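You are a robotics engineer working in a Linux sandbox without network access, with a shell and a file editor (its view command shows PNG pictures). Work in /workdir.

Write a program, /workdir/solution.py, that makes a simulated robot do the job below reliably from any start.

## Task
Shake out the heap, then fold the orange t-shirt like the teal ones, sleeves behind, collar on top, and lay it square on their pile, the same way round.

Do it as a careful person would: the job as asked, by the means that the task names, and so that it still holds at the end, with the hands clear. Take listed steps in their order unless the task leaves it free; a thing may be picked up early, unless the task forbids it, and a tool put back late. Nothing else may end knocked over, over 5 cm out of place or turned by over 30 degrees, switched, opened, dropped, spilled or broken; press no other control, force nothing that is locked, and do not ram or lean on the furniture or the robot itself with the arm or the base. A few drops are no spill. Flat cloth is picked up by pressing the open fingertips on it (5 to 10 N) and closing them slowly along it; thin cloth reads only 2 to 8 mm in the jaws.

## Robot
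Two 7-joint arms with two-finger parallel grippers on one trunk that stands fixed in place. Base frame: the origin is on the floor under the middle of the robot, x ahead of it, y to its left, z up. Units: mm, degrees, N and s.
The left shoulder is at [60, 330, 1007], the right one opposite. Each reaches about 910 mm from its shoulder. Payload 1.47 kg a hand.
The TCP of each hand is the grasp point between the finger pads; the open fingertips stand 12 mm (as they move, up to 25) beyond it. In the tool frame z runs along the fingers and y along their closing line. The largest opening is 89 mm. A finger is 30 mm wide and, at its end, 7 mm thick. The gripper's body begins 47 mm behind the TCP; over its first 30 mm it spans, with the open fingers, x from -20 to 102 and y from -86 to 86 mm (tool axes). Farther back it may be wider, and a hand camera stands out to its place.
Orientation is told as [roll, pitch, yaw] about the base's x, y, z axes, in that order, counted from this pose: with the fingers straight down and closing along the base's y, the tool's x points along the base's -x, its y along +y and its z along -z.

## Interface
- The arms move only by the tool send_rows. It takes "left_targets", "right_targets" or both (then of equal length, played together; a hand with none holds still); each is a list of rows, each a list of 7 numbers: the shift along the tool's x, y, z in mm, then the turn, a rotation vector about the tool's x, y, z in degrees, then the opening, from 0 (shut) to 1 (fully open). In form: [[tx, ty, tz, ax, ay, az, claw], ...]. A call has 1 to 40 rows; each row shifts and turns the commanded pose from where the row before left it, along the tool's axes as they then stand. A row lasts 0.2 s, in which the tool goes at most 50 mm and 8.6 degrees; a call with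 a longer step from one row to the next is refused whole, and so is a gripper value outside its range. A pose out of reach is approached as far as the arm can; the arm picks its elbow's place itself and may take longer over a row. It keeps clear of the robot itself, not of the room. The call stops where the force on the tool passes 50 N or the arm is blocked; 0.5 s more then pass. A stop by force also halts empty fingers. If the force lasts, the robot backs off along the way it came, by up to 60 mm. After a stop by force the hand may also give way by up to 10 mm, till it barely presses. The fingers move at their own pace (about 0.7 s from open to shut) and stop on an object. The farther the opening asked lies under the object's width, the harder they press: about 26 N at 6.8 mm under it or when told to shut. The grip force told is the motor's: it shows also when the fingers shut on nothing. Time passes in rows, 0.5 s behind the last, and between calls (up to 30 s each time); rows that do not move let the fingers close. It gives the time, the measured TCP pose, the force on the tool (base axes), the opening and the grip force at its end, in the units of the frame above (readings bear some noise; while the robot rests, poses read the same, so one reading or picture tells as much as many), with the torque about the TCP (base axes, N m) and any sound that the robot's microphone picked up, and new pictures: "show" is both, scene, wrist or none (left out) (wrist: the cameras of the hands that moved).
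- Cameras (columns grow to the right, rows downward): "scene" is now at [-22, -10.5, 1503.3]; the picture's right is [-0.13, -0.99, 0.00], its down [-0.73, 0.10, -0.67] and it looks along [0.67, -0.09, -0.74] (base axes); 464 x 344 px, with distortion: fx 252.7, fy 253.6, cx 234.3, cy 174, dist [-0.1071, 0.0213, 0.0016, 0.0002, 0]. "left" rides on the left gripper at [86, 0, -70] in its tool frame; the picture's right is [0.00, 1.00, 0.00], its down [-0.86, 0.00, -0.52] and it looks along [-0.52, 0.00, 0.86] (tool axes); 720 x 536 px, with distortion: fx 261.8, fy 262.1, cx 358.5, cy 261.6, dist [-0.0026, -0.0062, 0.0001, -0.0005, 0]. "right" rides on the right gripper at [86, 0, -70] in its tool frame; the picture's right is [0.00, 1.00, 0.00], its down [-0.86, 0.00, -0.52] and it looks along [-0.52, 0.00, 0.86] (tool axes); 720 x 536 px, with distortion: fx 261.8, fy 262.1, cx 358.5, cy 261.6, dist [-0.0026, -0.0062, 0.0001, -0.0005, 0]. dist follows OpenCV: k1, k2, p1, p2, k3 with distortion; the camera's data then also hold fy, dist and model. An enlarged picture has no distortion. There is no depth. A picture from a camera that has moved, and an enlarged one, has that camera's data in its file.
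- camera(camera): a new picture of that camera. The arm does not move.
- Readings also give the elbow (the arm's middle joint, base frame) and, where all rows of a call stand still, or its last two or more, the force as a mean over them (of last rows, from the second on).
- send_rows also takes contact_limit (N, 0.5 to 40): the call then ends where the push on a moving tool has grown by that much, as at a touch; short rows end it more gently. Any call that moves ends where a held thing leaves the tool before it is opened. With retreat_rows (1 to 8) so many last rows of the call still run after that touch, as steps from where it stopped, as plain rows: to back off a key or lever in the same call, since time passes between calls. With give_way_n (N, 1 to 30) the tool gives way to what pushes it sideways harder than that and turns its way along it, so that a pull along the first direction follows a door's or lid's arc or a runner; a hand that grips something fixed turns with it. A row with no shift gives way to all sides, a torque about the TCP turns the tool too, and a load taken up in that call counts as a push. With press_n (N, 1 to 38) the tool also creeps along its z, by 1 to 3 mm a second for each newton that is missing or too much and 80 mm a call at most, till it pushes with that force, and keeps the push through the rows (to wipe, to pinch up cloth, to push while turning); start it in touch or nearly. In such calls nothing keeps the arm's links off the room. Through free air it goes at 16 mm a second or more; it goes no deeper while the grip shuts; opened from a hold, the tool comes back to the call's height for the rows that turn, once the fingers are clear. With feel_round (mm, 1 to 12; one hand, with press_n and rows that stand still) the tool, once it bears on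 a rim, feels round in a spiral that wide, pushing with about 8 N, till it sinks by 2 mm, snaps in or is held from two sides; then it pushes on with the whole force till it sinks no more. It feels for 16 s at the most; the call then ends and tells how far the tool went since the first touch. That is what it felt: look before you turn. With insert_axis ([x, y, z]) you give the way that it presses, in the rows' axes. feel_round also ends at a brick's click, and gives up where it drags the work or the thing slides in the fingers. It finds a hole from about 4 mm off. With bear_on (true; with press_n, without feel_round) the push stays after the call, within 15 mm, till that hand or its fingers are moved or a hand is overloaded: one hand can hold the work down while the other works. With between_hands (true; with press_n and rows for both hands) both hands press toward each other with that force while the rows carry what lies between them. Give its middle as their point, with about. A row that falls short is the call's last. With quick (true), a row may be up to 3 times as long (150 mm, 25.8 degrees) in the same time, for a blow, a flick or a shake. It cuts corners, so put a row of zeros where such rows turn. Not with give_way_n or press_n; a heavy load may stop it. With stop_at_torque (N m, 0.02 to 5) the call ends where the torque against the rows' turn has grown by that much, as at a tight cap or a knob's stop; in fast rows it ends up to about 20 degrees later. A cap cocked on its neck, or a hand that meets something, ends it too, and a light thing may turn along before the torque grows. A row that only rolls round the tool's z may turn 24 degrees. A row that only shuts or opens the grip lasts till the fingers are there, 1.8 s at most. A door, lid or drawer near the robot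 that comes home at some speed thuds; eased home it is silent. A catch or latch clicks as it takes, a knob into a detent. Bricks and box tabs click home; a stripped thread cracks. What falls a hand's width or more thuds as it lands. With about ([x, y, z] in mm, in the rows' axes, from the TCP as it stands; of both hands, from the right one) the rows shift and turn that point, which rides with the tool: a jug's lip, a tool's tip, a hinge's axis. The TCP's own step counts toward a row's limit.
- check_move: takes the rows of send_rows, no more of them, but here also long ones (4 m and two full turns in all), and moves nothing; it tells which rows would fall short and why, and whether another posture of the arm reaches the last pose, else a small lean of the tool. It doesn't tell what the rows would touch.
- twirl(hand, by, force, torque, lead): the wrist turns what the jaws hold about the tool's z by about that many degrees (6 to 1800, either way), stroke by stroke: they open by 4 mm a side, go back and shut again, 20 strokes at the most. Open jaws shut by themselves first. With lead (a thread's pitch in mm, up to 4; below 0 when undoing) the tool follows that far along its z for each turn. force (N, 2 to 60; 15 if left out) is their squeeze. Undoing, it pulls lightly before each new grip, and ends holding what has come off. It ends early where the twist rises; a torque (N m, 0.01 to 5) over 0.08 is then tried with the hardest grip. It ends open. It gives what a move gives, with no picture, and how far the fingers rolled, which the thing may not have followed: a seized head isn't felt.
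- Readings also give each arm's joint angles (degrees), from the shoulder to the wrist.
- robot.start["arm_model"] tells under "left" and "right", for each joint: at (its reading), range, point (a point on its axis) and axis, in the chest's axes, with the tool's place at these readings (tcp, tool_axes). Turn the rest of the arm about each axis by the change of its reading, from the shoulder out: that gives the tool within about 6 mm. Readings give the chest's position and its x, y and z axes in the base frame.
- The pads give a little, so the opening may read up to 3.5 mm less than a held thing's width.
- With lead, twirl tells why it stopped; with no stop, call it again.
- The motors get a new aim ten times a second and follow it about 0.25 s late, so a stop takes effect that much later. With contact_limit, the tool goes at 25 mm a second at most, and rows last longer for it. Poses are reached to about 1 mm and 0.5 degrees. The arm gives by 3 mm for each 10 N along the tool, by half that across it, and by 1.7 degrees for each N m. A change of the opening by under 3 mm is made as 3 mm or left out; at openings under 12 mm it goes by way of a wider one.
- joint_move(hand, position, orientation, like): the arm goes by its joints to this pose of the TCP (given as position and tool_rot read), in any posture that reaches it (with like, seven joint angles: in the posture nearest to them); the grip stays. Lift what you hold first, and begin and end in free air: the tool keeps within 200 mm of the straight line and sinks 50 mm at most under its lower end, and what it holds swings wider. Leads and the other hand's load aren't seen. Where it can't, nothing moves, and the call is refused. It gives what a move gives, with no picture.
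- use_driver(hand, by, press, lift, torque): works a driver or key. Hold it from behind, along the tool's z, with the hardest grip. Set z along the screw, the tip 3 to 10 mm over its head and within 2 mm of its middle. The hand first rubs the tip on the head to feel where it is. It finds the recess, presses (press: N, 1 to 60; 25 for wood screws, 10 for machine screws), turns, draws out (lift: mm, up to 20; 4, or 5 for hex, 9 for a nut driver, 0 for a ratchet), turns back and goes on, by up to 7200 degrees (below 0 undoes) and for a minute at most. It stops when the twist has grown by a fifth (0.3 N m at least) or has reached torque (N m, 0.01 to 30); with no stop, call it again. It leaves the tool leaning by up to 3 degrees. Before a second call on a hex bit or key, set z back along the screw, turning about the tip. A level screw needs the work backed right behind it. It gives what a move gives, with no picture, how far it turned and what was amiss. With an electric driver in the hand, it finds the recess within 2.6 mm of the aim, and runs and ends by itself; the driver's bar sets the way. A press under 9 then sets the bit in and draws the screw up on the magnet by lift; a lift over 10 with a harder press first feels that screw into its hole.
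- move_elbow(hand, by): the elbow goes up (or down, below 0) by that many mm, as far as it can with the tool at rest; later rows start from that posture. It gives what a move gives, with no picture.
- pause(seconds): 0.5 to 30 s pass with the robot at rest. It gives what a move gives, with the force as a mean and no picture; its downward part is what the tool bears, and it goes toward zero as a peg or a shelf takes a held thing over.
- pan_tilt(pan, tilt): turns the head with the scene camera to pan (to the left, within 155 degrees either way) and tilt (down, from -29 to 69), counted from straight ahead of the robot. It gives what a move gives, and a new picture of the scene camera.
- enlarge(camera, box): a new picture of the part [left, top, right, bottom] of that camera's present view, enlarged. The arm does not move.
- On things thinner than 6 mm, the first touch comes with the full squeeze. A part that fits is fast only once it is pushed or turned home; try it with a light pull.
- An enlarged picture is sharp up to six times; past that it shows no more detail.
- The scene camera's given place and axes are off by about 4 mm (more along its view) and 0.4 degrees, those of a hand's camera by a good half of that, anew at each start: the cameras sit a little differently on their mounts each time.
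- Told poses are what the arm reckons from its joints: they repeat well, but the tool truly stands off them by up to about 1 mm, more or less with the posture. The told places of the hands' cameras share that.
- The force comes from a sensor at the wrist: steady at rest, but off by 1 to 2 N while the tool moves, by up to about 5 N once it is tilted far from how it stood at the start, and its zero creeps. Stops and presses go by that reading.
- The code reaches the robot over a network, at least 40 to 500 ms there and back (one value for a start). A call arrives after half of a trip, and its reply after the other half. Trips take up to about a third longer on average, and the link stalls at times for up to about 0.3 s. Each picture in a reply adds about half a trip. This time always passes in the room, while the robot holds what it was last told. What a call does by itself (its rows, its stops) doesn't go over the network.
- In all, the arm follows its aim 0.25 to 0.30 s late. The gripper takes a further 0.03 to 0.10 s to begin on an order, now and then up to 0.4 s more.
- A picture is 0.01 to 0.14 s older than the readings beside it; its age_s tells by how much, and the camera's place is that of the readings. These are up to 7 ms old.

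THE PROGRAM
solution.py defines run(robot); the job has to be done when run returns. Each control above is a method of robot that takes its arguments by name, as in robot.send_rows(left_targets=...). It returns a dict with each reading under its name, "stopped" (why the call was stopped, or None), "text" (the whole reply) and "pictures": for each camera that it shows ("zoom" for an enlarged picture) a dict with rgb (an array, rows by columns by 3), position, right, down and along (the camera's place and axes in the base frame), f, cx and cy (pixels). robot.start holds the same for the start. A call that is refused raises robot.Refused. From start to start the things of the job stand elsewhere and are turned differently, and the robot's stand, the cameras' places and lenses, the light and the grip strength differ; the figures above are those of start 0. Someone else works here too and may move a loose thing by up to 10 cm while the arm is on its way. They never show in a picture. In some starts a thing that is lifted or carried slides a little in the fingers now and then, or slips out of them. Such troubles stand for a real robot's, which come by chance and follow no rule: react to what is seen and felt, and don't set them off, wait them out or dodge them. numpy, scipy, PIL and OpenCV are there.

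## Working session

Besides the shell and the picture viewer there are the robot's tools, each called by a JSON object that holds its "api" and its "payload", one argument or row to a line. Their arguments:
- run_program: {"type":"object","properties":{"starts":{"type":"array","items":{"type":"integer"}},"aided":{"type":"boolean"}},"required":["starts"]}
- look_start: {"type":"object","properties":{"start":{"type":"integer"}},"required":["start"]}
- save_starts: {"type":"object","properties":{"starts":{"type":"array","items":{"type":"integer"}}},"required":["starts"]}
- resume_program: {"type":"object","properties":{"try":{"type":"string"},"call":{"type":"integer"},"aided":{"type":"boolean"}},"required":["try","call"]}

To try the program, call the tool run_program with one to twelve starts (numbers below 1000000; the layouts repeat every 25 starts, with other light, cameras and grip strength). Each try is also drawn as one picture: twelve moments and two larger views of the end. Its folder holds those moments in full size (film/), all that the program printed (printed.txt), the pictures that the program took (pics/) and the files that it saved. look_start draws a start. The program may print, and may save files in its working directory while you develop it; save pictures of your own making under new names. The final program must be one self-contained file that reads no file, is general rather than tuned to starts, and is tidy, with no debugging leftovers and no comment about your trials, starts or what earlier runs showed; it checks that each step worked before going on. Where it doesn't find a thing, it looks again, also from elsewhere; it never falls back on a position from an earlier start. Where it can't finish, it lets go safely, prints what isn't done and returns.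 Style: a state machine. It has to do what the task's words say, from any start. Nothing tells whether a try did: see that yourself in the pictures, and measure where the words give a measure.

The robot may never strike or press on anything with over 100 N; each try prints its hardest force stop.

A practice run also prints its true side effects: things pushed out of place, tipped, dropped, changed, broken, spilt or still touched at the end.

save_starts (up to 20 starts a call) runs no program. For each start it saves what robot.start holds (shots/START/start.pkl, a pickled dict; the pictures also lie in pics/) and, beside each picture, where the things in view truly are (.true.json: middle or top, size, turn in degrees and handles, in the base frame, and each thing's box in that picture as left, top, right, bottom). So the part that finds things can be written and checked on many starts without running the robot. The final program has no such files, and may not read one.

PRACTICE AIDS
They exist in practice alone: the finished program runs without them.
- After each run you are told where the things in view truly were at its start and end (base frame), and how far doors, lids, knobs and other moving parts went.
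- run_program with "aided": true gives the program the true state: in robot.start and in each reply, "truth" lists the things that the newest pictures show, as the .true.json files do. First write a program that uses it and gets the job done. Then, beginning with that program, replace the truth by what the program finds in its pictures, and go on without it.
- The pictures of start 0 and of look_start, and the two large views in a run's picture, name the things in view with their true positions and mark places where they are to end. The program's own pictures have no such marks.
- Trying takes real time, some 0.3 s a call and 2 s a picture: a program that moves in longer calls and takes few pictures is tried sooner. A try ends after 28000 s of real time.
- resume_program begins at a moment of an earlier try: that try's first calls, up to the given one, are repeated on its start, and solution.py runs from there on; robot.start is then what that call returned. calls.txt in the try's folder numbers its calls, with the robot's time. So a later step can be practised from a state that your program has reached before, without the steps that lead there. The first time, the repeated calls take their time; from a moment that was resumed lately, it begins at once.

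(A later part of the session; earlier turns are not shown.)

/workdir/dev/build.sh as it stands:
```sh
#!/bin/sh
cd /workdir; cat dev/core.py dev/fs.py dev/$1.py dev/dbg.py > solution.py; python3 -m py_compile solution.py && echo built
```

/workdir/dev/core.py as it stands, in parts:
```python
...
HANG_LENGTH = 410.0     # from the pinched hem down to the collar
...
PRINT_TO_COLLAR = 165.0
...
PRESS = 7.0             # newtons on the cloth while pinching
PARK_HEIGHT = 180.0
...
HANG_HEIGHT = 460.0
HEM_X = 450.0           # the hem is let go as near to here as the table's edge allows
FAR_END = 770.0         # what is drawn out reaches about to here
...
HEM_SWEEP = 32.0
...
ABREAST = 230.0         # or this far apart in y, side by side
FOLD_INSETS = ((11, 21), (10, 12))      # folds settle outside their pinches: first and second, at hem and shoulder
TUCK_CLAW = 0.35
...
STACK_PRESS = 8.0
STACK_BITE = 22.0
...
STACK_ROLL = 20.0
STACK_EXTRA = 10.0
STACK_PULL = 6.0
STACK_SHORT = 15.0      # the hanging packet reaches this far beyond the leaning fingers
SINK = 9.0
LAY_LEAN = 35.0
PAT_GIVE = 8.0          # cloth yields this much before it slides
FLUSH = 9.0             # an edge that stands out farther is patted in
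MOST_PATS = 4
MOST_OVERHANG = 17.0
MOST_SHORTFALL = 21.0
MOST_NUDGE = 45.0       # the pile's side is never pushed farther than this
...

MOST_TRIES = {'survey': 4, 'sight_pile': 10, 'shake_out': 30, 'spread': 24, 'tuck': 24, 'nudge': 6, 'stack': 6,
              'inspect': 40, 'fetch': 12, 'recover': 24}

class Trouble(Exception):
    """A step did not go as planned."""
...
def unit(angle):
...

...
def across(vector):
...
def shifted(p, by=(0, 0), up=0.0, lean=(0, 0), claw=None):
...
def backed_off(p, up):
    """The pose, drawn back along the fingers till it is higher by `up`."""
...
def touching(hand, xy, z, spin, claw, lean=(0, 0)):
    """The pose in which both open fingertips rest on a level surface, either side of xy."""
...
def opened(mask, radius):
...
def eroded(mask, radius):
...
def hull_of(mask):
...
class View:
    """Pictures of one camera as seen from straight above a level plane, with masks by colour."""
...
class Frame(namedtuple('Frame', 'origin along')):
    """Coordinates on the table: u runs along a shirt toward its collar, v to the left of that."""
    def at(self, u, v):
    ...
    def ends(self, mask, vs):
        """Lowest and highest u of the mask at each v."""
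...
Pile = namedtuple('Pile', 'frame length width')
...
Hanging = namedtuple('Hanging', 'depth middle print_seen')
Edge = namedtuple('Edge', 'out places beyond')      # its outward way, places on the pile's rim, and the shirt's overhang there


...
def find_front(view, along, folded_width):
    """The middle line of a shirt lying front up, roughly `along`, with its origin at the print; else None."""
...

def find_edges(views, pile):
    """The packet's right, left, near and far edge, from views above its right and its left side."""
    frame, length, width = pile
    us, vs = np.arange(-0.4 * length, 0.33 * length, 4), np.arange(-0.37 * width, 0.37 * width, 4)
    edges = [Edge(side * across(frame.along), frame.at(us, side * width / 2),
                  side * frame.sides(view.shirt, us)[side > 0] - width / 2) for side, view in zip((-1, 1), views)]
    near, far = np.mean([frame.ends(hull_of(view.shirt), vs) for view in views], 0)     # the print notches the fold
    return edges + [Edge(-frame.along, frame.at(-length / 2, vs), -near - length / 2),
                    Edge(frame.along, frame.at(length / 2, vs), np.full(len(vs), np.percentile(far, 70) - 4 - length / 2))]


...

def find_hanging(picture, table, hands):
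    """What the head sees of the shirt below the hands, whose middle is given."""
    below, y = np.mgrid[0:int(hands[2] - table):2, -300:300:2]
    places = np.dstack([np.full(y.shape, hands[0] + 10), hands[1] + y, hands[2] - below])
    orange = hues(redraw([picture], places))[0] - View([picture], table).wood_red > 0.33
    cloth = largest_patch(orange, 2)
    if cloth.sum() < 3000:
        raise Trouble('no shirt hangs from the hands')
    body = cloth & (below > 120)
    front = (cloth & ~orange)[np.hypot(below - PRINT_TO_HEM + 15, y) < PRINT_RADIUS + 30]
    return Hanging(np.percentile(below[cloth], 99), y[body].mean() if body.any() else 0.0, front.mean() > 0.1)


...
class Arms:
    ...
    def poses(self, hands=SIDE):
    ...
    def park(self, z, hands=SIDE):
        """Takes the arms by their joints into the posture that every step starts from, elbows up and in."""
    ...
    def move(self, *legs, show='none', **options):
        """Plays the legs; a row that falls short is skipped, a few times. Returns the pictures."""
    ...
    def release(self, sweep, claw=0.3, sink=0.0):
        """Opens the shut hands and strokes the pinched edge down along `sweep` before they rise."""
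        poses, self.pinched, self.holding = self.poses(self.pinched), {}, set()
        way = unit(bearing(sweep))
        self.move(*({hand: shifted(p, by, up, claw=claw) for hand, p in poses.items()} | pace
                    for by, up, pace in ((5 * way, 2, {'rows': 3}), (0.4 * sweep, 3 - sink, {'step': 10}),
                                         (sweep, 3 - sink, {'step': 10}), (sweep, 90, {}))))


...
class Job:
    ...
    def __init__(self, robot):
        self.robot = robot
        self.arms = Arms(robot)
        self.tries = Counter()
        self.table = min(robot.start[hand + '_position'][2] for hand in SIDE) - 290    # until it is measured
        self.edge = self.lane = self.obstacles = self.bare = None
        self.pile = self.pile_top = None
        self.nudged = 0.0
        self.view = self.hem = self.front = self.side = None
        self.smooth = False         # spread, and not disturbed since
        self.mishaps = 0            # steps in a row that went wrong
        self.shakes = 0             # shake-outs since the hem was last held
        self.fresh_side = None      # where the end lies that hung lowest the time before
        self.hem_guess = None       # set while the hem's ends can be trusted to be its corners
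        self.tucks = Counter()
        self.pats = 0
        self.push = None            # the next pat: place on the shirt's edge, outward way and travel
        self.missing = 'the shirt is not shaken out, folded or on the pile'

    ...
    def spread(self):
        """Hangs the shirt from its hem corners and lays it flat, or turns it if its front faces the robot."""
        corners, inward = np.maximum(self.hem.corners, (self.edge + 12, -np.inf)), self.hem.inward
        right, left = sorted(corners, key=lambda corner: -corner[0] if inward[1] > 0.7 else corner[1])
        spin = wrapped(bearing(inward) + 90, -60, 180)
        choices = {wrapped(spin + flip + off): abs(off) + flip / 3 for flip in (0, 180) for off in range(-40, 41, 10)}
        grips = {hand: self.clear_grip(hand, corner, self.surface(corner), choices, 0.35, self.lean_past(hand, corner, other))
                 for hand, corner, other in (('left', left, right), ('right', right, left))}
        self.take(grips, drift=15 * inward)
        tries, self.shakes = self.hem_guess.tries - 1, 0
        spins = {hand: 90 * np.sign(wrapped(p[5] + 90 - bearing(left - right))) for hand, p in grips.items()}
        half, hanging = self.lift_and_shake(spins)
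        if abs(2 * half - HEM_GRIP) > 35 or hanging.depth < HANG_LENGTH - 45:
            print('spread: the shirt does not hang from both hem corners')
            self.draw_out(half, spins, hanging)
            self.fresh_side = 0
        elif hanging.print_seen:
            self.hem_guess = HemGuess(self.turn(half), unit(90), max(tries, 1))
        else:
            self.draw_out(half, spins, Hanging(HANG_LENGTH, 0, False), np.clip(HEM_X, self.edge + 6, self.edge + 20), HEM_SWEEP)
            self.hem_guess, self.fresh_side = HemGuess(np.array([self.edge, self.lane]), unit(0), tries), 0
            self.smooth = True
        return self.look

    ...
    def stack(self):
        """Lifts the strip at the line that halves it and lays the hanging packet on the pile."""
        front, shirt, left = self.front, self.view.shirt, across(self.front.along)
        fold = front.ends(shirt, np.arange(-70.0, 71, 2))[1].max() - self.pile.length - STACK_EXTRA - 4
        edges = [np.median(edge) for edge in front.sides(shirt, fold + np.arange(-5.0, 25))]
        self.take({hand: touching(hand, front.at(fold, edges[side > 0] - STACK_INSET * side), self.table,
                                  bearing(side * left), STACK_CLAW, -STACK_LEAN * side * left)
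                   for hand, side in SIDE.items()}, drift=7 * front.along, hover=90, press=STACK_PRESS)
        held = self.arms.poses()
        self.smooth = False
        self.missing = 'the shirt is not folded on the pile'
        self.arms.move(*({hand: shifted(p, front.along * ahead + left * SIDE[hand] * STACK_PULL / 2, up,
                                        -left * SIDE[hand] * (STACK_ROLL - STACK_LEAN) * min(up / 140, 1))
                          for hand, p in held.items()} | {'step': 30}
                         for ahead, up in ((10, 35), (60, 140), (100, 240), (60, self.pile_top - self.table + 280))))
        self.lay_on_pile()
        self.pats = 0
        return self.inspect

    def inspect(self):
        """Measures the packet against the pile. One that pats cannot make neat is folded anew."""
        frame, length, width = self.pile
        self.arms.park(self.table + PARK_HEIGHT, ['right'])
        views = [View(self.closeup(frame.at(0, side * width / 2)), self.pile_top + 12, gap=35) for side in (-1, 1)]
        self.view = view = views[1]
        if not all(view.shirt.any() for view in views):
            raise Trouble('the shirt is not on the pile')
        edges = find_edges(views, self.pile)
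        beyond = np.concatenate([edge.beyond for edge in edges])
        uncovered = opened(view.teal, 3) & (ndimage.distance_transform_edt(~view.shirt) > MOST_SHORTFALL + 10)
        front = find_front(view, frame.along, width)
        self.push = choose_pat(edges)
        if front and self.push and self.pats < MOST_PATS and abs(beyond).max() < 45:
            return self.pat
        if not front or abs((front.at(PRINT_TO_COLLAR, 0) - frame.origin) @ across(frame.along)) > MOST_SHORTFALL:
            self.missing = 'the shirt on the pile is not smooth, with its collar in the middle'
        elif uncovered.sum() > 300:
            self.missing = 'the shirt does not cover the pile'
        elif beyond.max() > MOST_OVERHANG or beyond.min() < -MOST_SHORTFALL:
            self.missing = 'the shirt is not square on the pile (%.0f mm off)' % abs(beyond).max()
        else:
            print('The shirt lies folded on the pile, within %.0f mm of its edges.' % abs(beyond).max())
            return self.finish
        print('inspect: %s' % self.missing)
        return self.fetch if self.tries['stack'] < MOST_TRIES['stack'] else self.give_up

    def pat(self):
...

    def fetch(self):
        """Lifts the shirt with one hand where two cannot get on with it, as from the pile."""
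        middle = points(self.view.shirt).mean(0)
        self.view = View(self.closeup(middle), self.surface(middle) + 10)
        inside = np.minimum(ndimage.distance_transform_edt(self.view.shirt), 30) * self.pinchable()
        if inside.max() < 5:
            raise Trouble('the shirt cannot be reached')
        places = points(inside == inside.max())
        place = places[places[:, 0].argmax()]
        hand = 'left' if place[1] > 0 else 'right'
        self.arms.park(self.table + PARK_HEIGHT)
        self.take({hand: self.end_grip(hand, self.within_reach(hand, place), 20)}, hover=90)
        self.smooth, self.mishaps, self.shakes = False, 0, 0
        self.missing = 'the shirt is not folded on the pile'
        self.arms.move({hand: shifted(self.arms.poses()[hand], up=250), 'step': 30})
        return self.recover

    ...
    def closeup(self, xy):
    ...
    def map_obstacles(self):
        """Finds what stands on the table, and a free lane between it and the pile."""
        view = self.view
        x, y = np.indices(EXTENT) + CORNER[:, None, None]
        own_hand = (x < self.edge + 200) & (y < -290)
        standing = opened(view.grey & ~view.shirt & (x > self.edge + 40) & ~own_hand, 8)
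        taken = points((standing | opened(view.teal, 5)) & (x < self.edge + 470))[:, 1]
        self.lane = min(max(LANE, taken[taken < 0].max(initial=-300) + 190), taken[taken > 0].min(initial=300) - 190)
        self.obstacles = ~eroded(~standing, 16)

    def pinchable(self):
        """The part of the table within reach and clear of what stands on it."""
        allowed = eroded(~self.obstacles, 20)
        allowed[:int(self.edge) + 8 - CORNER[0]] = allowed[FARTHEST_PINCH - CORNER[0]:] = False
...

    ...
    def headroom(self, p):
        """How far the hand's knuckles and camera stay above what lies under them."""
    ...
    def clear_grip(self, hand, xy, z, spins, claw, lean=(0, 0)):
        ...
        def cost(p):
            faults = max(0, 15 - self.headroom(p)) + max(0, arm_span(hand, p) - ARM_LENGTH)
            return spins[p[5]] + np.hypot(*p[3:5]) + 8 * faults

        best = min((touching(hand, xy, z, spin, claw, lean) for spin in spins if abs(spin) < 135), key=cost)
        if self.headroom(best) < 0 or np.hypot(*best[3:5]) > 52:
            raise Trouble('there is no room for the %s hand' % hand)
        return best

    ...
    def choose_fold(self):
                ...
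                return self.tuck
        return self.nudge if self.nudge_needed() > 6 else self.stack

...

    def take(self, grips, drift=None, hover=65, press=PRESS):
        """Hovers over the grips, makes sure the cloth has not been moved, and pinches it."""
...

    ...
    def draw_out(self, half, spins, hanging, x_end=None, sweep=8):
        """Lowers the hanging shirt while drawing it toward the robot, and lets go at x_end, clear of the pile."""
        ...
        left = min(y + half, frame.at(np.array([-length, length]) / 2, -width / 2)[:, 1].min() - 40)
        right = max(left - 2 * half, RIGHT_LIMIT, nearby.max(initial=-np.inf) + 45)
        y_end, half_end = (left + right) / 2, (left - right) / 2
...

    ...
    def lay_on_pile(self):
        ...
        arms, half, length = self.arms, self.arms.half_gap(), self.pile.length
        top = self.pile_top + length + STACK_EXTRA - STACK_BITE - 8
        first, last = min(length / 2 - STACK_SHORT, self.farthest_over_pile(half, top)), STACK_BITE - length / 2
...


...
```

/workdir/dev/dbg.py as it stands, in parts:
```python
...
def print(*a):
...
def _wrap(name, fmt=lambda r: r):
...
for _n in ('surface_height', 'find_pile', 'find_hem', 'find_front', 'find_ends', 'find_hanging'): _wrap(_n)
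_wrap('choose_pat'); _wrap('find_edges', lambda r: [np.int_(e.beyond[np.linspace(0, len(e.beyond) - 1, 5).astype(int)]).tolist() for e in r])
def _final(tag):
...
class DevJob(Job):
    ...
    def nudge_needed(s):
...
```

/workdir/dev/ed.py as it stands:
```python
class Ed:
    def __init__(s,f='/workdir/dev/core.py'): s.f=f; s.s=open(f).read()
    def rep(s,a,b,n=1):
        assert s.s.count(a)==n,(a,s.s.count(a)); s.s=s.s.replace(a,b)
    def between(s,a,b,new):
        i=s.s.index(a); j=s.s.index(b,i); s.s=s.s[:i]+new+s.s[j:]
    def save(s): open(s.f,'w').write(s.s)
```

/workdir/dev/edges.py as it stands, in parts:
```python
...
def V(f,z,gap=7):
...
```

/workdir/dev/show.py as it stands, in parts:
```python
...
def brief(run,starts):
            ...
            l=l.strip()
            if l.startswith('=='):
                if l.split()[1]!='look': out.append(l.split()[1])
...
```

```bash
cd /workdir/dev; python3 - <<'E'
from ed import Ed
e=Ed()
# no pats
e.rep("PAT_GIVE = 8.0          # cloth yields this much before it slides\nFLUSH = 9.0             # an edge that stands out farther is patted in\nMOST_PATS = 4\nMOST_OVERHANG = 17.0\n","MOST_PROTRUSION = 15.0\nMOST_OVERHANG = 17.0\n")
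e.rep("'stack': 6,\n              'inspect': 40, 'fetch': 12,","'stack': 6,\n              'inspect': 8, 'fetch': 12,")
e.rep("Edge = namedtuple('Edge', 'out places beyond')      # its outward way, places on the pile's rim, and the shirt's overhang there\n","")
e.rep("        self.pats = 0\n        self.push = None            # the next pat: place on the shirt's edge, outward way and travel\n","")
e.rep("        self.pats = 0\n","")
e.between("def find_edges(","def find_hanging(",'''def find_overhangs(views, pile):
    """How far the packet stands out along the pile's four edges, from views above its right and its left side."""
    frame, length, width = pile
    us, vs = np.arange(-0.4 * length, 0.33 * length, 4), np.arange(-0.37 * width, 0.37 * width, 4)
    sides = [side * frame.sides(view.shirt, us)[side > 0] - width / 2 for side, view in zip((-1, 1), views)]
    near, far = np.mean([frame.ends(hull_of(view.shirt), vs) for view in views], 0)     # the print notches the fold
    return sides + [-near - length / 2, np.array([np.median(far) - length / 2])]


''')
e.between("    def inspect(self):","    def fetch(self):",'''    def inspect(self):
        """Measures the packet against the pile; one that is not neat is folded anew."""
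        frame, length, width = self.pile
        self.arms.park(self.table + PARK_HEIGHT, ['right'])
        views = [View(self.closeup(frame.at(0, side * width / 2)), self.pile_top + 12, gap=35) for side in (-1, 1)]
        self.view = view = views[1]
        if not all(view.shirt.any() for view in views):
            raise Trouble('the shirt is not on the pile')
        overhangs = find_overhangs(views, self.pile)
        beyond = np.concatenate(overhangs)
        uncovered = opened(view.teal, 3) & (ndimage.distance_transform_edt(~view.shirt) > MOST_SHORTFALL + 10)
        front = find_front(view, frame.along, width)
        if not front or abs((front.at(PRINT_TO_COLLAR, 0) - frame.origin) @ across(frame.along)) > MOST_SHORTFALL:
            self.missing = 'the shirt on the pile is not smooth, with its collar in the middle'
        elif uncovered.sum() > 300:
            self.missing = 'the shirt does not cover the pile'
        elif max(edge.max() - np.median(edge) for edge in overhangs) > MOST_PROTRUSION:
            self.missing = 'a part of the shirt sticks out'
        elif beyond.max() > MOST_OVERHANG + 2 * (self.tries['stack'] - 1) or beyond.min() < -MOST_SHORTFALL:
            self.missing = 'the shirt is not square on the pile (%.0f mm off)' % abs(beyond).max()
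        else:
            print('The shirt lies folded on the pile, within %.0f mm of its edges.' % abs(beyond).max())
            return self.finish
        print('inspect: %s' % self.missing)
        return self.fetch if self.tries['stack'] < MOST_TRIES['stack'] else self.give_up

''')
e.rep("'stack': 6,","'stack': 5,")
e.rep("SINK = 9.0","SINK = 4.0")
e.rep("((11, 21), (10, 12))","((12, 18), (10, 15))")
e.rep("HEM_X = 450.0 ","HEM_X = 461.0 ")
e.rep("self.nudge_needed() > 6","self.nudge_needed() > 11")
e.rep("fold = front.ends(shirt, np.arange(-70.0, 71, 2))[1].max() - self.pile.length - STACK_EXTRA - 4","fold = np.median(front.ends(shirt, np.arange(-25.0, 26))[1]) - self.pile.length")
e.rep("STACK_EXTRA = 10.0\n","")
e.rep("top = self.pile_top + length + STACK_EXTRA - STACK_BITE - 8","top = self.pile_top + length - STACK_BITE + 2")
e.rep("""            self.draw_out(half, spins, Hanging(HANG_LENGTH, 0, False), np.clip(HEM_X, self.edge + 6, self.edge + 20), HEM_SWEEP)
""","""            deeper = (corners - self.hem.corners)[:, 0].mean()
            x_end = np.clip(HEM_X + deeper, self.edge + 12, self.edge + 28)
            self.draw_out(half, spins, Hanging(HANG_LENGTH, 0, False), x_end, HEM_SWEEP)
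""")
e.rep("self.obstacles = ~eroded(~standing, 16)","self.obstacles = ~eroded(~standing, 26)      # from one side, rims seem farther off than they are")
e.rep("allowed = eroded(~self.obstacles, 20)","allowed = eroded(~self.obstacles, 10)")
e.rep("nearby.max(initial=-np.inf) + 45","nearby.max(initial=-np.inf) + 35")
e.rep("""            return spins[p[5]] + np.hypot(*p[3:5]) + 8 * faults

        best = min((touching(hand, xy, z, spin, claw, lean) for spin in spins if abs(spin) < 135), key=cost)""","""            return spins[p[5]] + np.hypot(*p[3:5]) + 8 * faults

        best = min((touching(hand, xy, z, spin, claw, lean) for spin in spins if abs(spin) < 135), key=cost)
        if self.headroom(best) < 15:
            best = min((touching(hand, xy, z, spin, claw, lean + tilt * unit(spin))
                        for spin in spins for tilt in (0, -10, 10, -20, 20) if abs(spin) < 135), key=cost)""")
e.rep("def take(self, grips, drift=None, hover=65, press=PRESS):","def take(self, grips, drift=None, hover=95, press=PRESS):")
e.rep(", hover=90, press=STACK_PRESS",", press=STACK_PRESS")
e.rep("20)}, hover=90)","20)})")
e.rep("""        self.move(*({hand: shifted(p, by, up, claw=claw) for hand, p in poses.items()} | pace
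                    for by, up, pace in ((5 * way, 2, {'rows': 3}), (0.4 * sweep, 3 - sink, {'step': 10}),
                                         (sweep, 3 - sink, {'step': 10}), (sweep, 90, {}))))""","""        self.move(*({hand: backed_off(shifted(p, by, up, claw=claw), back) for hand, p in poses.items()} | pace
                    for by, up, back, pace in ((5 * way, 2, 0, {'rows': 3}), (0.4 * sweep, 3 - sink, 0, {'step': 10}),
                                               (sweep, 3 - sink, 0, {'step': 10}), (sweep, 3, 35, {}), (sweep, 55, 35, {}))))""")
e.save()
d=Ed('/workdir/dev/dbg.py')
d.rep("_wrap('choose_pat'); _wrap('find_edges', lambda r: [np.int_(e.beyond[np.linspace(0, len(e.beyond) - 1, 5).astype(int)]).tolist() for e in r])","_wrap('find_overhangs', lambda r: [np.int_(e[np.linspace(0, len(e) - 1, min(5, len(e))).astype(int)]).tolist() for e in r])")
d.rep("l.startswith","l.startswith",0)
d.save()
E
python3 - <<'E'
import sys; sys.path.insert(0,'/workdir/dev')
from edges import *
import json
for run,ss in (('019',[26, 27, 25, 28, 29, 30, 31, 34, 32, 36, 38, 33]),('020',[62,63,64,65,66,68,69,70,71,72,73])):
  for s in ss:
    fs=sorted(glob.glob(f'/workdir/runs/{run}_start{s}/*.pkl')); i=[k for k,f in enumerate(fs) if 'carry' in f][0]
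    g=[x for x in fs[:i] if x.endswith(('_tuck.pkl','sight_pile.pkl'))][-1]
    v,d=V(g,743); fr=find_front(v,unit(0),184); tips=fr.ends(v.shirt,np.arange(-70.,71,2))[1].max(); neck=np.median(fr.ends(v.shirt,np.arange(-25.,26))[1]); tn=(np.array(d['T']['neck'][:2])-fr.origin)@fr.along
    (vl,d),(vr,_)=V(fs[i+1],793,35),V(fs[i+2],793,35)
    if run=='020': vl,vr=vr,vl
    P=d['P']; a=unit(P['yaw']+90); pile=Pile(Frame(np.array(P['centre'][:2])-2.5*a,a),223,183); o=find_overhangs([vr,vl],pile); b=np.concatenate(o)
    print(s,'tips-true %.0f neck-true %.0f'%(tips-tn,neck-tn),'max %.0f min %.0f prot %.0f far %.0f'%(b.max(),b.min(),max(e.max()-np.median(e) for e in o),o[3][0]))
E
```

```text
26 tips-true 16 neck-true 1 max 22 min -6 prot 14 far 8
27 tips-true 13 neck-true -2 max 18 min -6 prot 9 far 10
25 tips-true 11 neck-true -4 max 14 min -6 prot 7 far 8
28 tips-true 16 neck-true -1 max 14 min -10 prot 10 far 2
29 tips-true 12 neck-true -3 max 22 min -14 prot 10 far -14
30 tips-true 9 neck-true -7 max 12 min -14 prot 6 far -0
31 tips-true 20 neck-true 2 max 16 min -8 prot 12 far 8
34 tips-true 22 neck-true 5 max 18 min -8 prot 14 far 8
32 tips-true 15 neck-true -2 max 32 min -2 prot 16 far 10
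36 tips-true 20 neck-true 0 max 16 min -6 prot 11 far -6
38 tips-true 19 neck-true 2 max 30 min -10 prot 13 far 2
33 tips-true 12 neck-true -5 max 16 min -8 prot 7 far 0
62 tips-true 14 neck-true -3 max 12 min -8 prot 8 far 7
63 tips-true 18 neck-true 1 max 12 min -8 prot 8 far 6
64 tips-true 17 neck-true -1 max 16 min -10 prot 8 far -3
65 tips-true 13 neck-true -2 max 8 min -12 prot 8 far 2
66 tips-true 16 neck-true 3 max 12 min -14 prot 10 far 12
68 tips-true 24 neck-true 3 max 16 min -12 prot 9 far -0
69 tips-true 17 neck-true 1 max 30 min -8 prot 15 far 12
70 tips-true 17 neck-true 2 max 12 min -6 prot 6 far 12
71 tips-true 17 neck-true -0 max 14 min -14 prot 11 far 8
72 tips-true 16 neck-true -2 max 24 min -20 prot 11 far -11
73 tips-true 20 neck-true 1 max 10 min -8 prot 6 far 6
```

```bash
cd /workdir/dev; cat > v21.py <<'E'
LIMIT = 560; TRUST = False
VARS = {'all': {}}
E
python3 mock2.py 2>&1 | head -48 | tail -32 | cut -c1-120 | tr '\n' ';'; cp core.py core_021.py; ./build.sh v21
```

```text
   grip right [824.7  38.  750.   42.    0.    0.    0.4] 33;  t 137 calls 58;== shake_out;   grip left [487.9 -66.2 749.   37.    0.    0.    0.4] 36;   grip right [873.2 -84.  749.4  39.    0.    0.    0.4] 35;  t 171 calls 72;== shake_out;   grip left [487.9 -66.2 749.   37.    0.    0.    0.4] 36;   grip right [873.2 -84.  749.4  39.    0.    0.    0.4] 35;  t 205 calls 86;== shake_out;   grip left [ 738.9 -125.5  748.4   34.     0.     0.     0.4] 37;   grip right [ 631.4 -175.5  740.     0.     0.     0.     0.4] 45;  t 247 calls 106;== shake_out;   grip left [487.7  97.7 743.6  13.7   0.    0.    0.4] 44;   grip right [873.2 -84.  749.4  39.    0.    0.    0.4] 35;  t 281 calls 120;== fetch;  t 283 calls 122;   grip left [746.  289.  801.    0.    0.    0.    0.4] 65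;== recover;  t 335 calls 140;== fetch;  t 337 calls 142;   grip left [743.   43.  762.3   9.    0.    0.    0.4] 64;== recover;out of pictures;['016_start38/01_survey.pkl', '016_start38/02_survey.pkl', '016_start38/03_shake_out.pkl', '016_start38/04_spread.pkl', ;== shake_out;   grip left [588.5  35.5 740.    0.    0.    0.    0.4] 45;   grip right [ 687.7 -176.7  740.     0.     0.     0.     0.4] 45;built
```

{"api": "run_program", "payload": {
  "starts": [74,75,76,77,78,79,80,81,82,83,84,94],
  "aided": true
}}

```text
start 74: the program ran to its end; ended at 256 s after 106 calls; force stops 0; side effects: none; picture: runs/021_start74/film.png
truly, at the start (base frame, mm): orange t-shirt middle [635.0, -59.0, 772.0], its own corners (two of the hem, then the upper outer ends) [[714.0, -55.0, 741.0], [642.0, -64.0, 741.0], [586.0, 39.0, 741.0], [690.0, -136.0, 741.0]], the middle of its top edge [551.0, -37.0, 745.0], 20% lying open
truly, at the end (base frame, mm): orange t-shirt middle [622.0, 354.0, 799.0], its own corners (two of the hem, then the upper outer ends) [[701.0, 407.0, 783.0], [677.0, 329.0, 787.0], [655.0, 341.0, 785.0], [637.0, 361.0, 790.0]], the middle of its top edge [739.0, 351.0, 783.0], 28% lying open; folded teal t-shirt middle [634.0, 353.0, 771.0], turned -89.0 degrees; folded teal t-shirt middle [645.0, 345.0, 750.0], turned -92.0 degrees; washing basket middle [849.0, -329.0, 780.0], turned -161.0 degrees

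start 75: the program ran to its end; ended at 233 s after 88 calls; force stops 0; side effects: none; picture: runs/021_start75/film.png
truly, at the start (base frame, mm): orange t-shirt middle [641.0, -41.0, 772.0], its own corners (two of the hem, then the upper outer ends) [[562.0, -45.0, 741.0], [634.0, -36.0, 741.0], [690.0, -139.0, 741.0], [586.0, 36.0, 741.0]], the middle of its top edge [725.0, -63.0, 745.0], 21% lying open
truly, at the end (base frame, mm): orange t-shirt middle [615.0, 357.0, 798.0], its own corners (two of the hem, then the upper outer ends) [[680.0, 376.0, 789.0], [652.0, 344.0, 784.0], [666.0, 340.0, 783.0], [646.0, 367.0, 783.0]], the middle of its top edge [734.0, 353.0, 783.0], 28% lying open; folded teal t-shirt middle [623.0, 356.0, 771.0], turned -92.0 degrees; washing basket middle [828.0, -339.0, 780.0], turned -168.0 degrees; folded teal t-shirt middle [633.0, 345.0, 750.0], turned -95.0 degrees

start 76: the program ran to its end; ended at 529 s after 229 calls; force stops 0; side effects: none; picture: runs/021_start76/film.png
truly, at the start (base frame, mm): orange t-shirt middle [635.0, -59.0, 772.0], its own corners (two of the hem, then the upper outer ends) [[714.0, -55.0, 741.0], [642.0, -64.0, 741.0], [586.0, 39.0, 741.0], [690.0, -136.0, 741.0]], the middle of its top edge [551.0, -37.0, 745.0], 20% lying open; folded teal t-shirt middle [612.0, 356.0, 771.0], turned -86.0 degrees; folded teal t-shirt middle [626.0, 351.0, 750.0], turned -89.0 degrees
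truly, at the end (base frame, mm): orange t-shirt middle [604.0, 349.0, 799.0], its own corners (two of the hem, then the upper outer ends) [[693.0, 394.0, 788.0], [677.0, 332.0, 787.0], [642.0, 353.0, 791.0], [649.0, 366.0, 801.0]], the middle of its top edge [724.0, 357.0, 783.0], 28% lying open; folded teal t-shirt middle [612.0, 356.0, 771.0], turned -86.0 degrees; folded teal t-shirt middle [626.0, 351.0, 750.0], turned -89.0 degrees; washing basket middle [871.0, -318.0, 780.0], turned 176.0 degrees

start 77: the program ran to its end; ended at 562 s after 241 calls; force stops 12, the hardest at 139 N; side effects: none; picture: runs/021_start77/film.png
truly, at the start (base frame, mm): orange t-shirt middle [635.0, -59.0, 772.0], its own corners (two of the hem, then the upper outer ends) [[714.0, -55.0, 741.0], [642.0, -64.0, 741.0], [586.0, 39.0, 741.0], [690.0, -136.0, 741.0]], the middle of its top edge [551.0, -37.0, 745.0], 20% lying open
truly, at the end (base frame, mm): orange t-shirt middle [615.0, 4.0, 746.0], its own corners (two of the hem, then the upper outer ends) [[416.0, -136.0, 713.0], [661.0, -215.0, 752.0], [849.0, 3.0, 741.0], [470.0, 156.0, 759.0]], the middle of its top edge [681.0, 175.0, 742.0], 80% lying open; washing basket middle [893.0, -334.0, 780.0], turned -171.0 degrees

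start 78: the program ran to its end; ended at 287 s after 105 calls; force stops 0; side effects: none; picture: runs/021_start78/film.png
truly, at the start (base frame, mm): orange t-shirt middle [635.0, -59.0, 772.0], its own corners (two of the hem, then the upper outer ends) [[714.0, -54.0, 741.0], [642.0, -63.0, 741.0], [586.0, 39.0, 741.0], [690.0, -136.0, 741.0]], the middle of its top edge [551.0, -37.0, 745.0], 20% lying open
truly, at the end (base frame, mm): orange t-shirt middle [610.0, 359.0, 798.0], its own corners (two of the hem, then the upper outer ends) [[702.0, 411.0, 783.0], [656.0, 319.0, 791.0], [641.0, 328.0, 808.0], [651.0, 351.0, 793.0]], the middle of its top edge [727.0, 366.0, 783.0], 29% lying open; folded teal t-shirt middle [619.0, 355.0, 771.0], turned -89.0 degrees; washing basket middle [828.0, -338.0, 780.0], turned 179.0 degrees; folded teal t-shirt middle [630.0, 347.0, 750.0], turned -92.0 degrees

start 79: the program ran to its end; ended at 304 s after 115 calls; force stops 0; side effects: none; picture: runs/021_start79/film.png
truly, at the start (base frame, mm): orange t-shirt middle [635.0, -59.0, 772.0], its own corners (two of the hem, then the upper outer ends) [[714.0, -54.0, 741.0], [642.0, -63.0, 741.0], [586.0, 39.0, 741.0], [690.0, -136.0, 741.0]], the middle of its top edge [551.0, -37.0, 745.0], 20% lying open
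truly, at the end (base frame, mm): orange t-shirt middle [623.0, 348.0, 798.0], its own corners (two of the hem, then the upper outer ends) [[680.0, 407.0, 796.0], [664.0, 343.0, 785.0], [643.0, 333.0, 806.0], [669.0, 368.0, 791.0]], the middle of its top edge [748.0, 344.0, 783.0], 29% lying open; folded teal t-shirt middle [640.0, 348.0, 771.0], turned -91.0 degrees; folded teal t-shirt middle [652.0, 346.0, 750.0], turned -91.0 degrees; washing basket middle [834.0, -362.0, 780.0], turned -177.0 degrees

start 80: the program ran to its end; ended at 585 s after 251 calls; force stops 1, the hardest at 50 N; side effects: none; picture: runs/021_start80/film.png
truly, at the start (base frame, mm): orange t-shirt middle [641.0, -41.0, 772.0], its own corners (two of the hem, then the upper outer ends) [[562.0, -45.0, 741.0], [634.0, -36.0, 741.0], [690.0, -139.0, 741.0], [586.0, 36.0, 741.0]], the middle of its top edge [725.0, -63.0, 745.0], 21% lying open; folded teal t-shirt middle [635.0, 356.0, 771.0], turned -88.0 degrees; folded teal t-shirt middle [646.0, 348.0, 750.0], turned -91.0 degrees
truly, at the end (base frame, mm): orange t-shirt middle [599.0, 37.0, 747.0], its own corners (two of the hem, then the upper outer ends) [[742.0, -146.0, 760.0], [503.0, -175.0, 750.0], [654.0, 39.0, 755.0], [760.0, 177.0, 752.0]], the middle of its top edge [511.0, 235.0, 743.0], 69% lying open; folded teal t-shirt middle [635.0, 355.0, 771.0], turned -89.0 degrees; folded teal t-shirt middle [646.0, 348.0, 750.0], turned -91.0 degrees; washing basket middle [850.0, -337.0, 780.0], turned -175.0 degrees

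start 81: the program ran to its end; ended at 575 s after 233 calls; force stops 0; side effects: none; picture: runs/021_start81/film.png
truly, at the start (base frame, mm): orange t-shirt middle [635.0, -59.0, 772.0], its own corners (two of the hem, then the upper outer ends) [[714.0, -54.0, 741.0], [642.0, -63.0, 741.0], [586.0, 39.0, 741.0], [690.0, -136.0, 741.0]], the middle of its top edge [551.0, -37.0, 745.0], 20% lying open; folded teal t-shirt middle [639.0, 356.0, 771.0], turned -92.0 degrees; folded teal t-shirt middle [649.0, 345.0, 750.0], turned -95.0 degrees
truly, at the end (base frame, mm): orange t-shirt middle [662.0, 32.0, 749.0], its own corners (two of the hem, then the upper outer ends) [[462.0, 146.0, 745.0], [453.0, -58.0, 742.0], [769.0, 1.0, 741.0], [730.0, 149.0, 741.0]], the middle of its top edge [855.0, 18.0, 742.0], 61% lying open; washing basket middle [878.0, -361.0, 780.0], turned -176.0 degrees

start 82: the program ran to its end; ended at 205 s after 90 calls; force stops 0; side effects: none; picture: runs/021_start82/film.png
truly, at the start (base frame, mm): orange t-shirt middle [641.0, -41.0, 772.0], its own corners (two of the hem, then the upper outer ends) [[562.0, -45.0, 741.0], [634.0, -36.0, 741.0], [690.0, -139.0, 741.0], [586.0, 36.0, 741.0]], the middle of its top edge [725.0, -63.0, 745.0], 21% lying open; folded teal t-shirt middle [633.0, 353.0, 771.0], turned -91.0 degrees; folded teal t-shirt middle [643.0, 343.0, 750.0], turned -94.0 degrees
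truly, at the end (base frame, mm): orange t-shirt middle [621.0, 355.0, 800.0], its own corners (two of the hem, then the upper outer ends) [[689.0, 384.0, 783.0], [654.0, 336.0, 784.0], [662.0, 338.0, 788.0], [641.0, 340.0, 784.0]], the middle of its top edge [738.0, 348.0, 783.0], 28% lying open; folded teal t-shirt middle [633.0, 353.0, 771.0], turned -91.0 degrees; folded teal t-shirt middle [643.0, 343.0, 750.0], turned -94.0 degrees; washing basket middle [890.0, -333.0, 780.0], turned -177.0 degrees

start 83: the program ran to its end; ended at 228 s after 90 calls; force stops 0; side effects: none; picture: runs/021_start83/film.png
truly, at the start (base frame, mm): orange t-shirt middle [641.0, -41.0, 772.0], its own corners (two of the hem, then the upper outer ends) [[562.0, -45.0, 741.0], [634.0, -36.0, 741.0], [690.0, -139.0, 741.0], [586.0, 36.0, 741.0]], the middle of its top edge [725.0, -63.0, 745.0], 21% lying open; folded teal t-shirt middle [605.0, 353.0, 771.0], turned -97.0 degrees
truly, at the end (base frame, mm): orange t-shirt middle [598.0, 360.0, 800.0], its own corners (two of the hem, then the upper outer ends) [[682.0, 391.0, 785.0], [649.0, 343.0, 788.0], [625.0, 351.0, 802.0], [633.0, 353.0, 795.0]], the middle of its top edge [706.0, 346.0, 783.0], 28% lying open; folded teal t-shirt middle [605.0, 353.0, 771.0], turned -97.0 degrees; folded teal t-shirt middle [614.0, 338.0, 750.0], turned -100.0 degrees; washing basket middle [917.0, -343.0, 780.0], turned 180.0 degrees

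start 84: the program ran to its end; ended at 256 s after 106 calls; force stops 0; side effects: none; picture: runs/021_start84/film.png
truly, at the start (base frame, mm): orange t-shirt middle [635.0, -59.0, 772.0], its own corners (two of the hem, then the upper outer ends) [[714.0, -54.0, 741.0], [642.0, -63.0, 741.0], [586.0, 39.0, 741.0], [690.0, -136.0, 741.0]], the middle of its top edge [551.0, -37.0, 745.0], 20% lying open
truly, at the end (base frame, mm): orange t-shirt middle [617.0, 363.0, 800.0], its own corners (two of the hem, then the upper outer ends) [[673.0, 425.0, 794.0], [660.0, 341.0, 784.0], [654.0, 338.0, 806.0], [662.0, 391.0, 792.0]], the middle of its top edge [741.0, 353.0, 794.0], 27% lying open; folded teal t-shirt middle [633.0, 357.0, 771.0], turned -92.0 degrees; folded teal t-shirt middle [643.0, 347.0, 750.0], turned -94.0 degrees; washing basket middle [866.0, -357.0, 780.0], turned 178.0 degrees

start 94: the program ran to its end; ended at 65 s after 42 calls; force stops 0; side effects: none; picture: runs/021_start94/film.png
truly, at the start (base frame, mm): orange t-shirt middle [635.0, -109.0, 772.0], its own corners (two of the hem, then the upper outer ends) [[714.0, -105.0, 741.0], [642.0, -114.0, 741.0], [586.0, -11.0, 741.0], [690.0, -186.0, 741.0]], the middle of its top edge [551.0, -87.0, 745.0], 20% lying open
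truly, at the end (base frame, mm): orange t-shirt middle [635.0, -109.0, 772.0], its own corners (two of the hem, then the upper outer ends) [[714.0, -105.0, 741.0], [642.0, -114.0, 741.0], [586.0, -11.0, 741.0], [690.0, -186.0, 741.0]], the middle of its top edge [551.0, -87.0, 745.0], 20% lying open; folded teal t-shirt middle [634.0, 303.0, 771.0], turned -86.0 degrees; folded teal t-shirt middle [648.0, 298.0, 750.0], turned -89.0 degrees; washing basket middle [882.0, -393.0, 780.0], turned -179.0 degrees
```

```bash
cd /workdir/dev; cat > /tmp/b.sh <<'E'
cd /workdir/dev; r=$1; shift; python3 -c "
from show import *
import sys
brief('$r',sys.argv[1:])" "$@" | sed -E 's/<NEED[^>]*> ?//g; s/<PILE[^>]*> ?//g; s/<None \{\}> //; s/ own \([^t]*top/ top/g; s/ pile \[[^>]*>/>/g; s/The shirt lies folded on the pile, within/OK/; s/ of its edges.//; s/; the commanded pose is now the measured one//g; s/shake_out/sh/g' | cut -c1-${W:-900}
E
chmod +x /tmp/b.sh; /tmp/b.sh 021 74 75 76 77 78 79 80 81 82 83 84 94; grep -v "^     T" ../runs/021_start94/log.txt | sed 's/ q\[[^]]*\]//g' | cut -c1-170 | head -24
```

```text
survey sh spread spread <OFF 6> tuck ['left row 8 (row 8: MEET; short by 12.0 mm and 0.0 degrees)'] tuck stack inspect <FINAL (-101, -87) (-100, 84) (103, -86) (94, 93) w 171 179 neck (104, -3) top 825.0> <OK 7 mm>
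survey sh spread <OFF 8> tuck tuck stack inspect <FINAL (-105, -84) (-107, 82) (102, -102) (106, 86) w 166 188 neck (111, 0) top 825.0> <OK 10 mm>
survey sh sh sh sh spread <OFF 9> tuck sh sh sh sh spread spread <OFF 8> tuck tuck stack inspect <FINAL (-103, -84) (-99, 78) (105, -91) (105, 78) w 162 169 neck (111, -6) top 825.0> <OK 11 mm>
survey sh spread spread <OFF 8> tuck tuck stack ['right row 28 (row 28: MEET; short by 5.0 mm and 1.0 degrees)'] ['left row 1 (row 1: MEET; short by 9.0 mm and 2.0 degrees)', 'right row 1 (row 1: MEET; short by 19.0 mm and  <stack: stopped in row 1 (left hand): the arm was blocked (hand on the other arm)> recover ['stopped in row 10 (left hand): the force on the tool passed its limit at 65 N (the readings are from after t <recover: stopped in row 10 (left hand): the force on the tool passed its limit at 65 N (the readings are from after the stop) (hand on the other arm)> recover <recover: stopped in row 4 (left hand): the force on the tool passed its limit at 59 N (the readings are from after the stop) (hand on the other arm)> recover <recover: stopped in row 7 (left hand): the arm was blocked (hand on the other arm)> recover <recover: stopped in row 4 (left hand): the force on the tool 
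survey sh spread spread <OFF 7> tuck tuck stack inspect <FINAL (-103, -86) (-107, 81) (102, -83) (102, 98) w 167 181 neck (108, 9) top 823.0> <OK 12 mm>
survey sh spread spread <OFF 6> tuck tuck nudge sight_pile stack inspect <FINAL (-103, -90) (-117, 77) (102, -89) (104, 81) w 167 170 neck (108, -2) top 826.0> <OK 14 mm>
survey sh spread <OFF 1> tuck tuck stack inspect <FINAL (-113, -87) (-127, 85) (104, -59) (82, 108) w 172 167 neck (99, 27) top 822.0> <inspect: the shirt on the pile is not smooth, with its collar in the middle> fetch recover sh sh sh spread <OFF -7> tuck tuck stack inspect <FINAL (-105, -88) (-117, 85) (94, -80) (103, 96) w 173 176 neck (107, 20) top 827.0> <inspect: the shirt is not square on the pile (30 mm off)> fetch recover sh ['stopped in row 3 (right hand): the force on the tool passed its limit at 50 N (the readings are from after t <sh: stopped in row 3 (right hand): the force on the tool passed its limit at 50 N (the readings are from after the stop)> recover sh <dev time limit>
survey sh spread spread <OFF 5> tuck tuck ['stopped in row 10 (left hand): the arm was blocked (arm near the other arm); the commanded pose is now the m <tuck: stopped in row 10 (left hand): the arm was blocked (arm near the other arm)> recover ['left row 9 (row 9: MEET; short by 12.0 mm and 0.0 degrees)'] sh sh sh sh sh spread <spread: no cloth in the left hand> recover sh sh spread <OFF 2> tuck <dev time limit>
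survey sh spread <OFF 8> tuck tuck stack inspect <FINAL (-108, -80) (-106, 83) (107, -86) (98, 88) w 163 174 neck (105, -3) top 827.0> <OK 8 mm>
survey sh spread <OFF 9> tuck tuck stack inspect <FINAL (-98, -80) (-114, 78) (93, -95) (94, 102) w 158 197 neck (101, 5) top 829.0> <OK 12 mm>
survey sh spread spread <OFF 2> tuck tuck stack inspect <FINAL (-111, -80) (-115, 73) (89, -76) (95, 94) w 153 170 neck (108, 0) top 826.0> <OK 14 mm>
survey <survey: the teal pile is not in view> survey <survey: the teal pile is not in view> survey <survey: the teal pile is not in view> survey <survey: too little is in view to tell its height> <Not done: the shirt is not shaken out, folded or on the pile.>
None {}
== survey table 767.7
#1 park<survey t=3.8 w=3 l [600, 221, 983] op88.8 F[0.2, -0.2, -0.1] e303 | r [434, -322, 1033] op88.8 F[0.2, 0.1, 0.0] e-215
#2 park<survey t=7.5 w=6 l [600, 220, 983] op88.8 F[0.1, -0.1, 0.0] e303 | r [600, -219, 983] op88.8 F[0.3, 0.1, -0.1] e-307
#3 pictures_from<pictures_from<overview t=9.5 w=10 l [610, 50, 1178] op88.8 F[-0.4, -0.1, 0.1] e252 | r [600, -220, 983] op88.8 F[-0.1, -0.1, 0.4] e-308
#5 pictures_from<pictures_from<closeup t=12.0 w=13 l [598, 290, 1058] op88.8 F[-0.2, -0.3, 0.5] e329 | r [600, -220, 983] op88.8 F[0.5, 0.2, 0.1] e-308
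   surface_height 725.7
#7 feel_table<survey t=16.1 w=18 l [538, 156, 757] op31.1 F[0.1, -0.1, 0.3] e276 | r [600, -220, 983] op88.8 F[0.1, 0.5, 0.2] e-308
#8 press<feel_table<survey t=17.3 w=19 l [538, 156, 748] op31.1 F[-0.1, -0.1, 0.3] e275 | r [600, -220, 983] op88.8 F[0.2, 0.1, 0.2] e-308
#9 press<feel_table<survey t=18.5 w=20 l [539, 156, 740] op31.1 F[-0.1, -0.1, 0.1] e273 | r [600, -220, 983] op88.8 F[0.2, 0.3, 0.1] e-308
#10 press<feel_table<survey t=19.7 w=20 l [539, 156, 739] op31.6 F[-4.1, 1.5, 8.6] e273 | r [600, -220, 983] op88.8 F[0.1, 0.3, 0.1] e-308
#11 feel_table<survey t=21.3 w=21 l [538, 156, 894] op31.1 F[0.0, -0.1, 0.2] e296 | r [600, -220, 983] op88.8 F[0.2, -0.1, -0.2] e-307
   surface_height 774.4000761542776
   find_pile None
survey: the teal pile is not in view
== survey table 739.4000761542776
#12 park<survey t=23.5 w=24 l [600, 221, 955] op31.1 F[0.1, -0.3, 0.0] e303 | r [600, -220, 983] op88.8 F[0.3, -0.1, -0.2] e-307
#13 park<survey t=24.4 w=25 l [600, 220, 955] op31.1 F[-0.2, -0.1, -0.1] e303 | r [600, -221, 955] op88.8 F[-0.1, 0.0, 0.4] e-307
#14 pictures_from<pictures_from<overview t=26.0 w=26 l [610, 140, 1148] op88.8 F[0.4, -0.2, -0.3] e296 | r [600, -220, 955] op88.8 F[0.5, -0.1, 0.2] e-307
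survey: the teal pile is not in view
== survey table 739.4000761542776
#16 park<survey t=27.8 w=28 l [600, 220, 955] op88.8 F[0.7, -0.7, 0.5] e304 | r [600, -220, 955] op88.8 F[0.7, 0.3, 0.3] e-307
#17 park<survey t=28.6 w=29 l [600, 221, 955] op88.8 F[0.2, 0.0, 0.0] e304 | r [600, -220, 955] op88.8 F[0.4, 0.2, 0.5] e-307
#18 pictures_from<pictures_from<overview t=30.2 w=31 l [610, 229, 1149] op88.8 F[-0.1, -0.1, -0.3] e316 | r [600, -220, 954] op88.8 F[0.6, 0.2, 0.3] e-307
```

```bash
cd /workdir; grep -v "^     T" runs/021_start77/log.txt | sed 's/ q\[[^]]*\]//g' | cut -c1-260 | grep -B12 -A30 -m1 "force on the tool passed\|stopped in row" | cut -c1-230; grep -c '!!' runs/021_start77/log.txt; cat runs/021_start77/printed.txt | tail -5
```

```text
#89 take<stack t=210.4 w=789 l [698, 82, 838] op52.8 F[0.5, 0.2, -0.3] e248 | r [693, -54, 837] op53.2 F[-0.1, -0.2, -0.4] e-230
   still [698.01  81.97] 0.9 0.09
   still [692.86 -54.46] 0.86 0.05
#90 pinch<take<stack t=213.0 w=797 l [699, 83, 751] op52.8 F[0.2, 0.1, -0.1] e243 | r [693, -56, 753] op53.5 F[0.2, 0.0, 0.1] e-224
#91 press<pinch<take<stack t=214.3 w=808 l [699, 82, 744] op53.2 F[0.2, 1.5, 3.7] e241 | r [694, -54, 745] op53.5 F[-0.4, -1.1, 3.3] e-223
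#92 pinch<take<stack t=222.0 w=895 l [706, 80, 746] op8.0 F[-1.8, -0.4, 7.6] e241 | r [701, -52, 747] op8.0 F[-1.7, 0.0, 8.2] e-223
#93 stack t=226.6 w=933 l [766, 82, 1060] op7.2 F[0.7, -0.6, -0.1] e278 | r [760, -59, 1063] op7.5 F[0.0, 0.4, -0.3] e-264
   CARRY [[766.0, 54.0, 825.0], [751.0, -55.0, 840.0], [768.0, -26.0, 949.0], [751.0, 21.0, 981.0]]
#96 lay_on_pile<lay_on_pile<stack t=234.7 w=1009 l [646, 202, 1020] op7.5 F[3.3, 18.6, 14.4] e343 | r [762, 184, 1003] op7.2 F[-2.7, -20.5, -14.4] e-226
  !! ['right hand out of reach, approached as far as the arm can: row 28 (row 28: the arm would meet the other arm; short by 5.0 mm and 1.0 degrees)']
#97 lay_on_pile<lay_on_pile<stack t=235.6 w=1020 l [647, 203, 1020] op7.5 F[3.0, 0.2, 0.1] e346 | r [761, 186, 1002] op7.2 F[-1.6, -0.2, -1.8] e-228
  !! ['left hand out of reach, approached as far as the arm can: row 1 (row 1: the arm would meet the other arm; short by 9.0 mm and 2.0 degrees)', 'right hand out of reach, approached as far as the arm can: row 1 (row 1: the arm 
stack: stopped in row 1 (left hand): the arm was blocked (hand on the other arm); the commanded pose is now the measured one
== recover table 740.1
#98 draw_aslant<recover t=238.2 w=1049 l [627, 128, 1191] op6.5 F[-1.2, 0.9, 4.1] e311 | r [726, 98, 1190] op6.8 F[-0.1, -1.8, 5.2] e-234
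  !! ['stopped in row 10 (left hand): the force on the tool passed its limit at 65 N (the readings are from after the stop) (hand on the other arm); the commanded pose is now the measured one']
recover: stopped in row 10 (left hand): the force on the tool passed its limit at 65 N (the readings are from after the stop) (hand on the other arm); the commanded pose is now the measured one
== recover table 740.1
#99 draw_aslant<recover t=239.6 w=1069 l [618, 99, 1185] op6.5 F[1.5, 0.2, 2.4] e296 | r [721, 72, 1217] op6.8 F[-2.5, -2.7, 8.5] e-243
  !! ['stopped in row 4 (left hand): the force on the tool passed its limit at 59 N (the readings are from after the stop) (hand on the other arm); the commanded pose is now the measured one']
recover: stopped in row 4 (left hand): the force on the tool passed its limit at 59 N (the readings are from after the stop) (hand on the other arm); the commanded pose is now the measured one
== recover table 740.1
#100 draw_aslant<recover t=241.7 w=1092 l [587, 44, 1154] op5.5 F[0.5, -1.5, 2.9] e302 | r [696, 20, 1098] op6.5 F[3.6, 1.3, -7.1] e-234
  !! ['the right wrist leant on something, up to 9 N', 'stopped in row 7 (left hand): the arm was blocked (hand on the other arm); the commanded pose is now the measured one']
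recover: stopped in row 7 (left hand): the arm was blocked (hand on the other arm); the commanded pose is now the measured one
== recover table 740.1
#101 draw_aslant<recover t=243.0 w=1105 l [561, 9, 1171] op6.0 F[1.3, -1.4, 0.7] e322 | r [675, 7, 1217] op6.5 F[-0.4, -1.6, 1.5] e-265
  !! ['stopped in row 4 (left hand): the force on the tool passed its limit at 53 N (the readings are from after the stop) (hand on the other arm); the commanded pose is now the measured one']
recover: stopped in row 4 (left hand): the force on the tool passed its limit at 53 N (the readings are from after the stop) (hand on the other arm); the commanded pose is now the measured one
== recover table 740.1
#102 draw_aslant<recover t=244.9 w=1122 l [566, 24, 1183] op4.0 F[-3.0, -2.1, 0.0] e285 | r [688, -47, 1160] op6.0 F[8.4, 3.7, -4.2] e-239
  !! ['the left wrist leant on something, up to 262 N', 'hardest press of base, trunk or arm so far: 93 N', 'stopped in row 5 (right hand): the force on the tool passed its limit at 139 N (the readings are from after the stop) (ha
recover: stopped in row 5 (right hand): the force on the tool passed its limit at 139 N (the readings are from after the stop) (hand on the other arm); the commanded pose is now the measured one
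== recover table 740.1
#103 draw_aslant<recover t=247.0 w=1140 l [549, -7, 1186] op4.0 F[4.5, -23.6, 27.1] e312 | r [646, -41, 1180] op6.0 F[3.3, 15.3, -20.8] e-267
  !! ['the left wrist leant on something, up to 34 N', 'hardest press of base, trunk or arm so far: 93 N', 'stopped in row 5 (left hand): the force on the tool passed its limit at 56 N (the readings are from after the stop) (hand 
recover: stopped in row 5 (left hand): the force on the tool passed its limit at 56 N (the readings are from after the stop) (hand on the other arm); the commanded pose is now the measured one
== recover table 740.1
#104 draw_aslant<recover t=248.3 w=1150 l [536, -14, 1178] op4.0 F[1.0, 4.3, 1.0] e305 | r [655, -46, 1180] op6.0 F[3.1, -1.4, 4.1] e-276
  !! ['hardest press of base, trunk or arm so far: 93 N', 'stopped in row 3 (right hand): the force on the tool passed its limit at 50 N (the readings are from after the stop) (hand on the other arm); the commanded pose is now the
recover: stopped in row 3 (right hand): the force on the tool passed its limit at 50 N (the readings are from after the stop) (hand on the other arm); the commanded pose is now the measured one
== recover table 740.1
#105 draw_aslant<recover t=249.9 w=1163 l [534, -11, 1148] op4.0 F[0.5, -0.3, 2.6] e309 | r [653, -39, 1099] op6.0 F[4.6, 1.0, -6.8] e-255
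137
```

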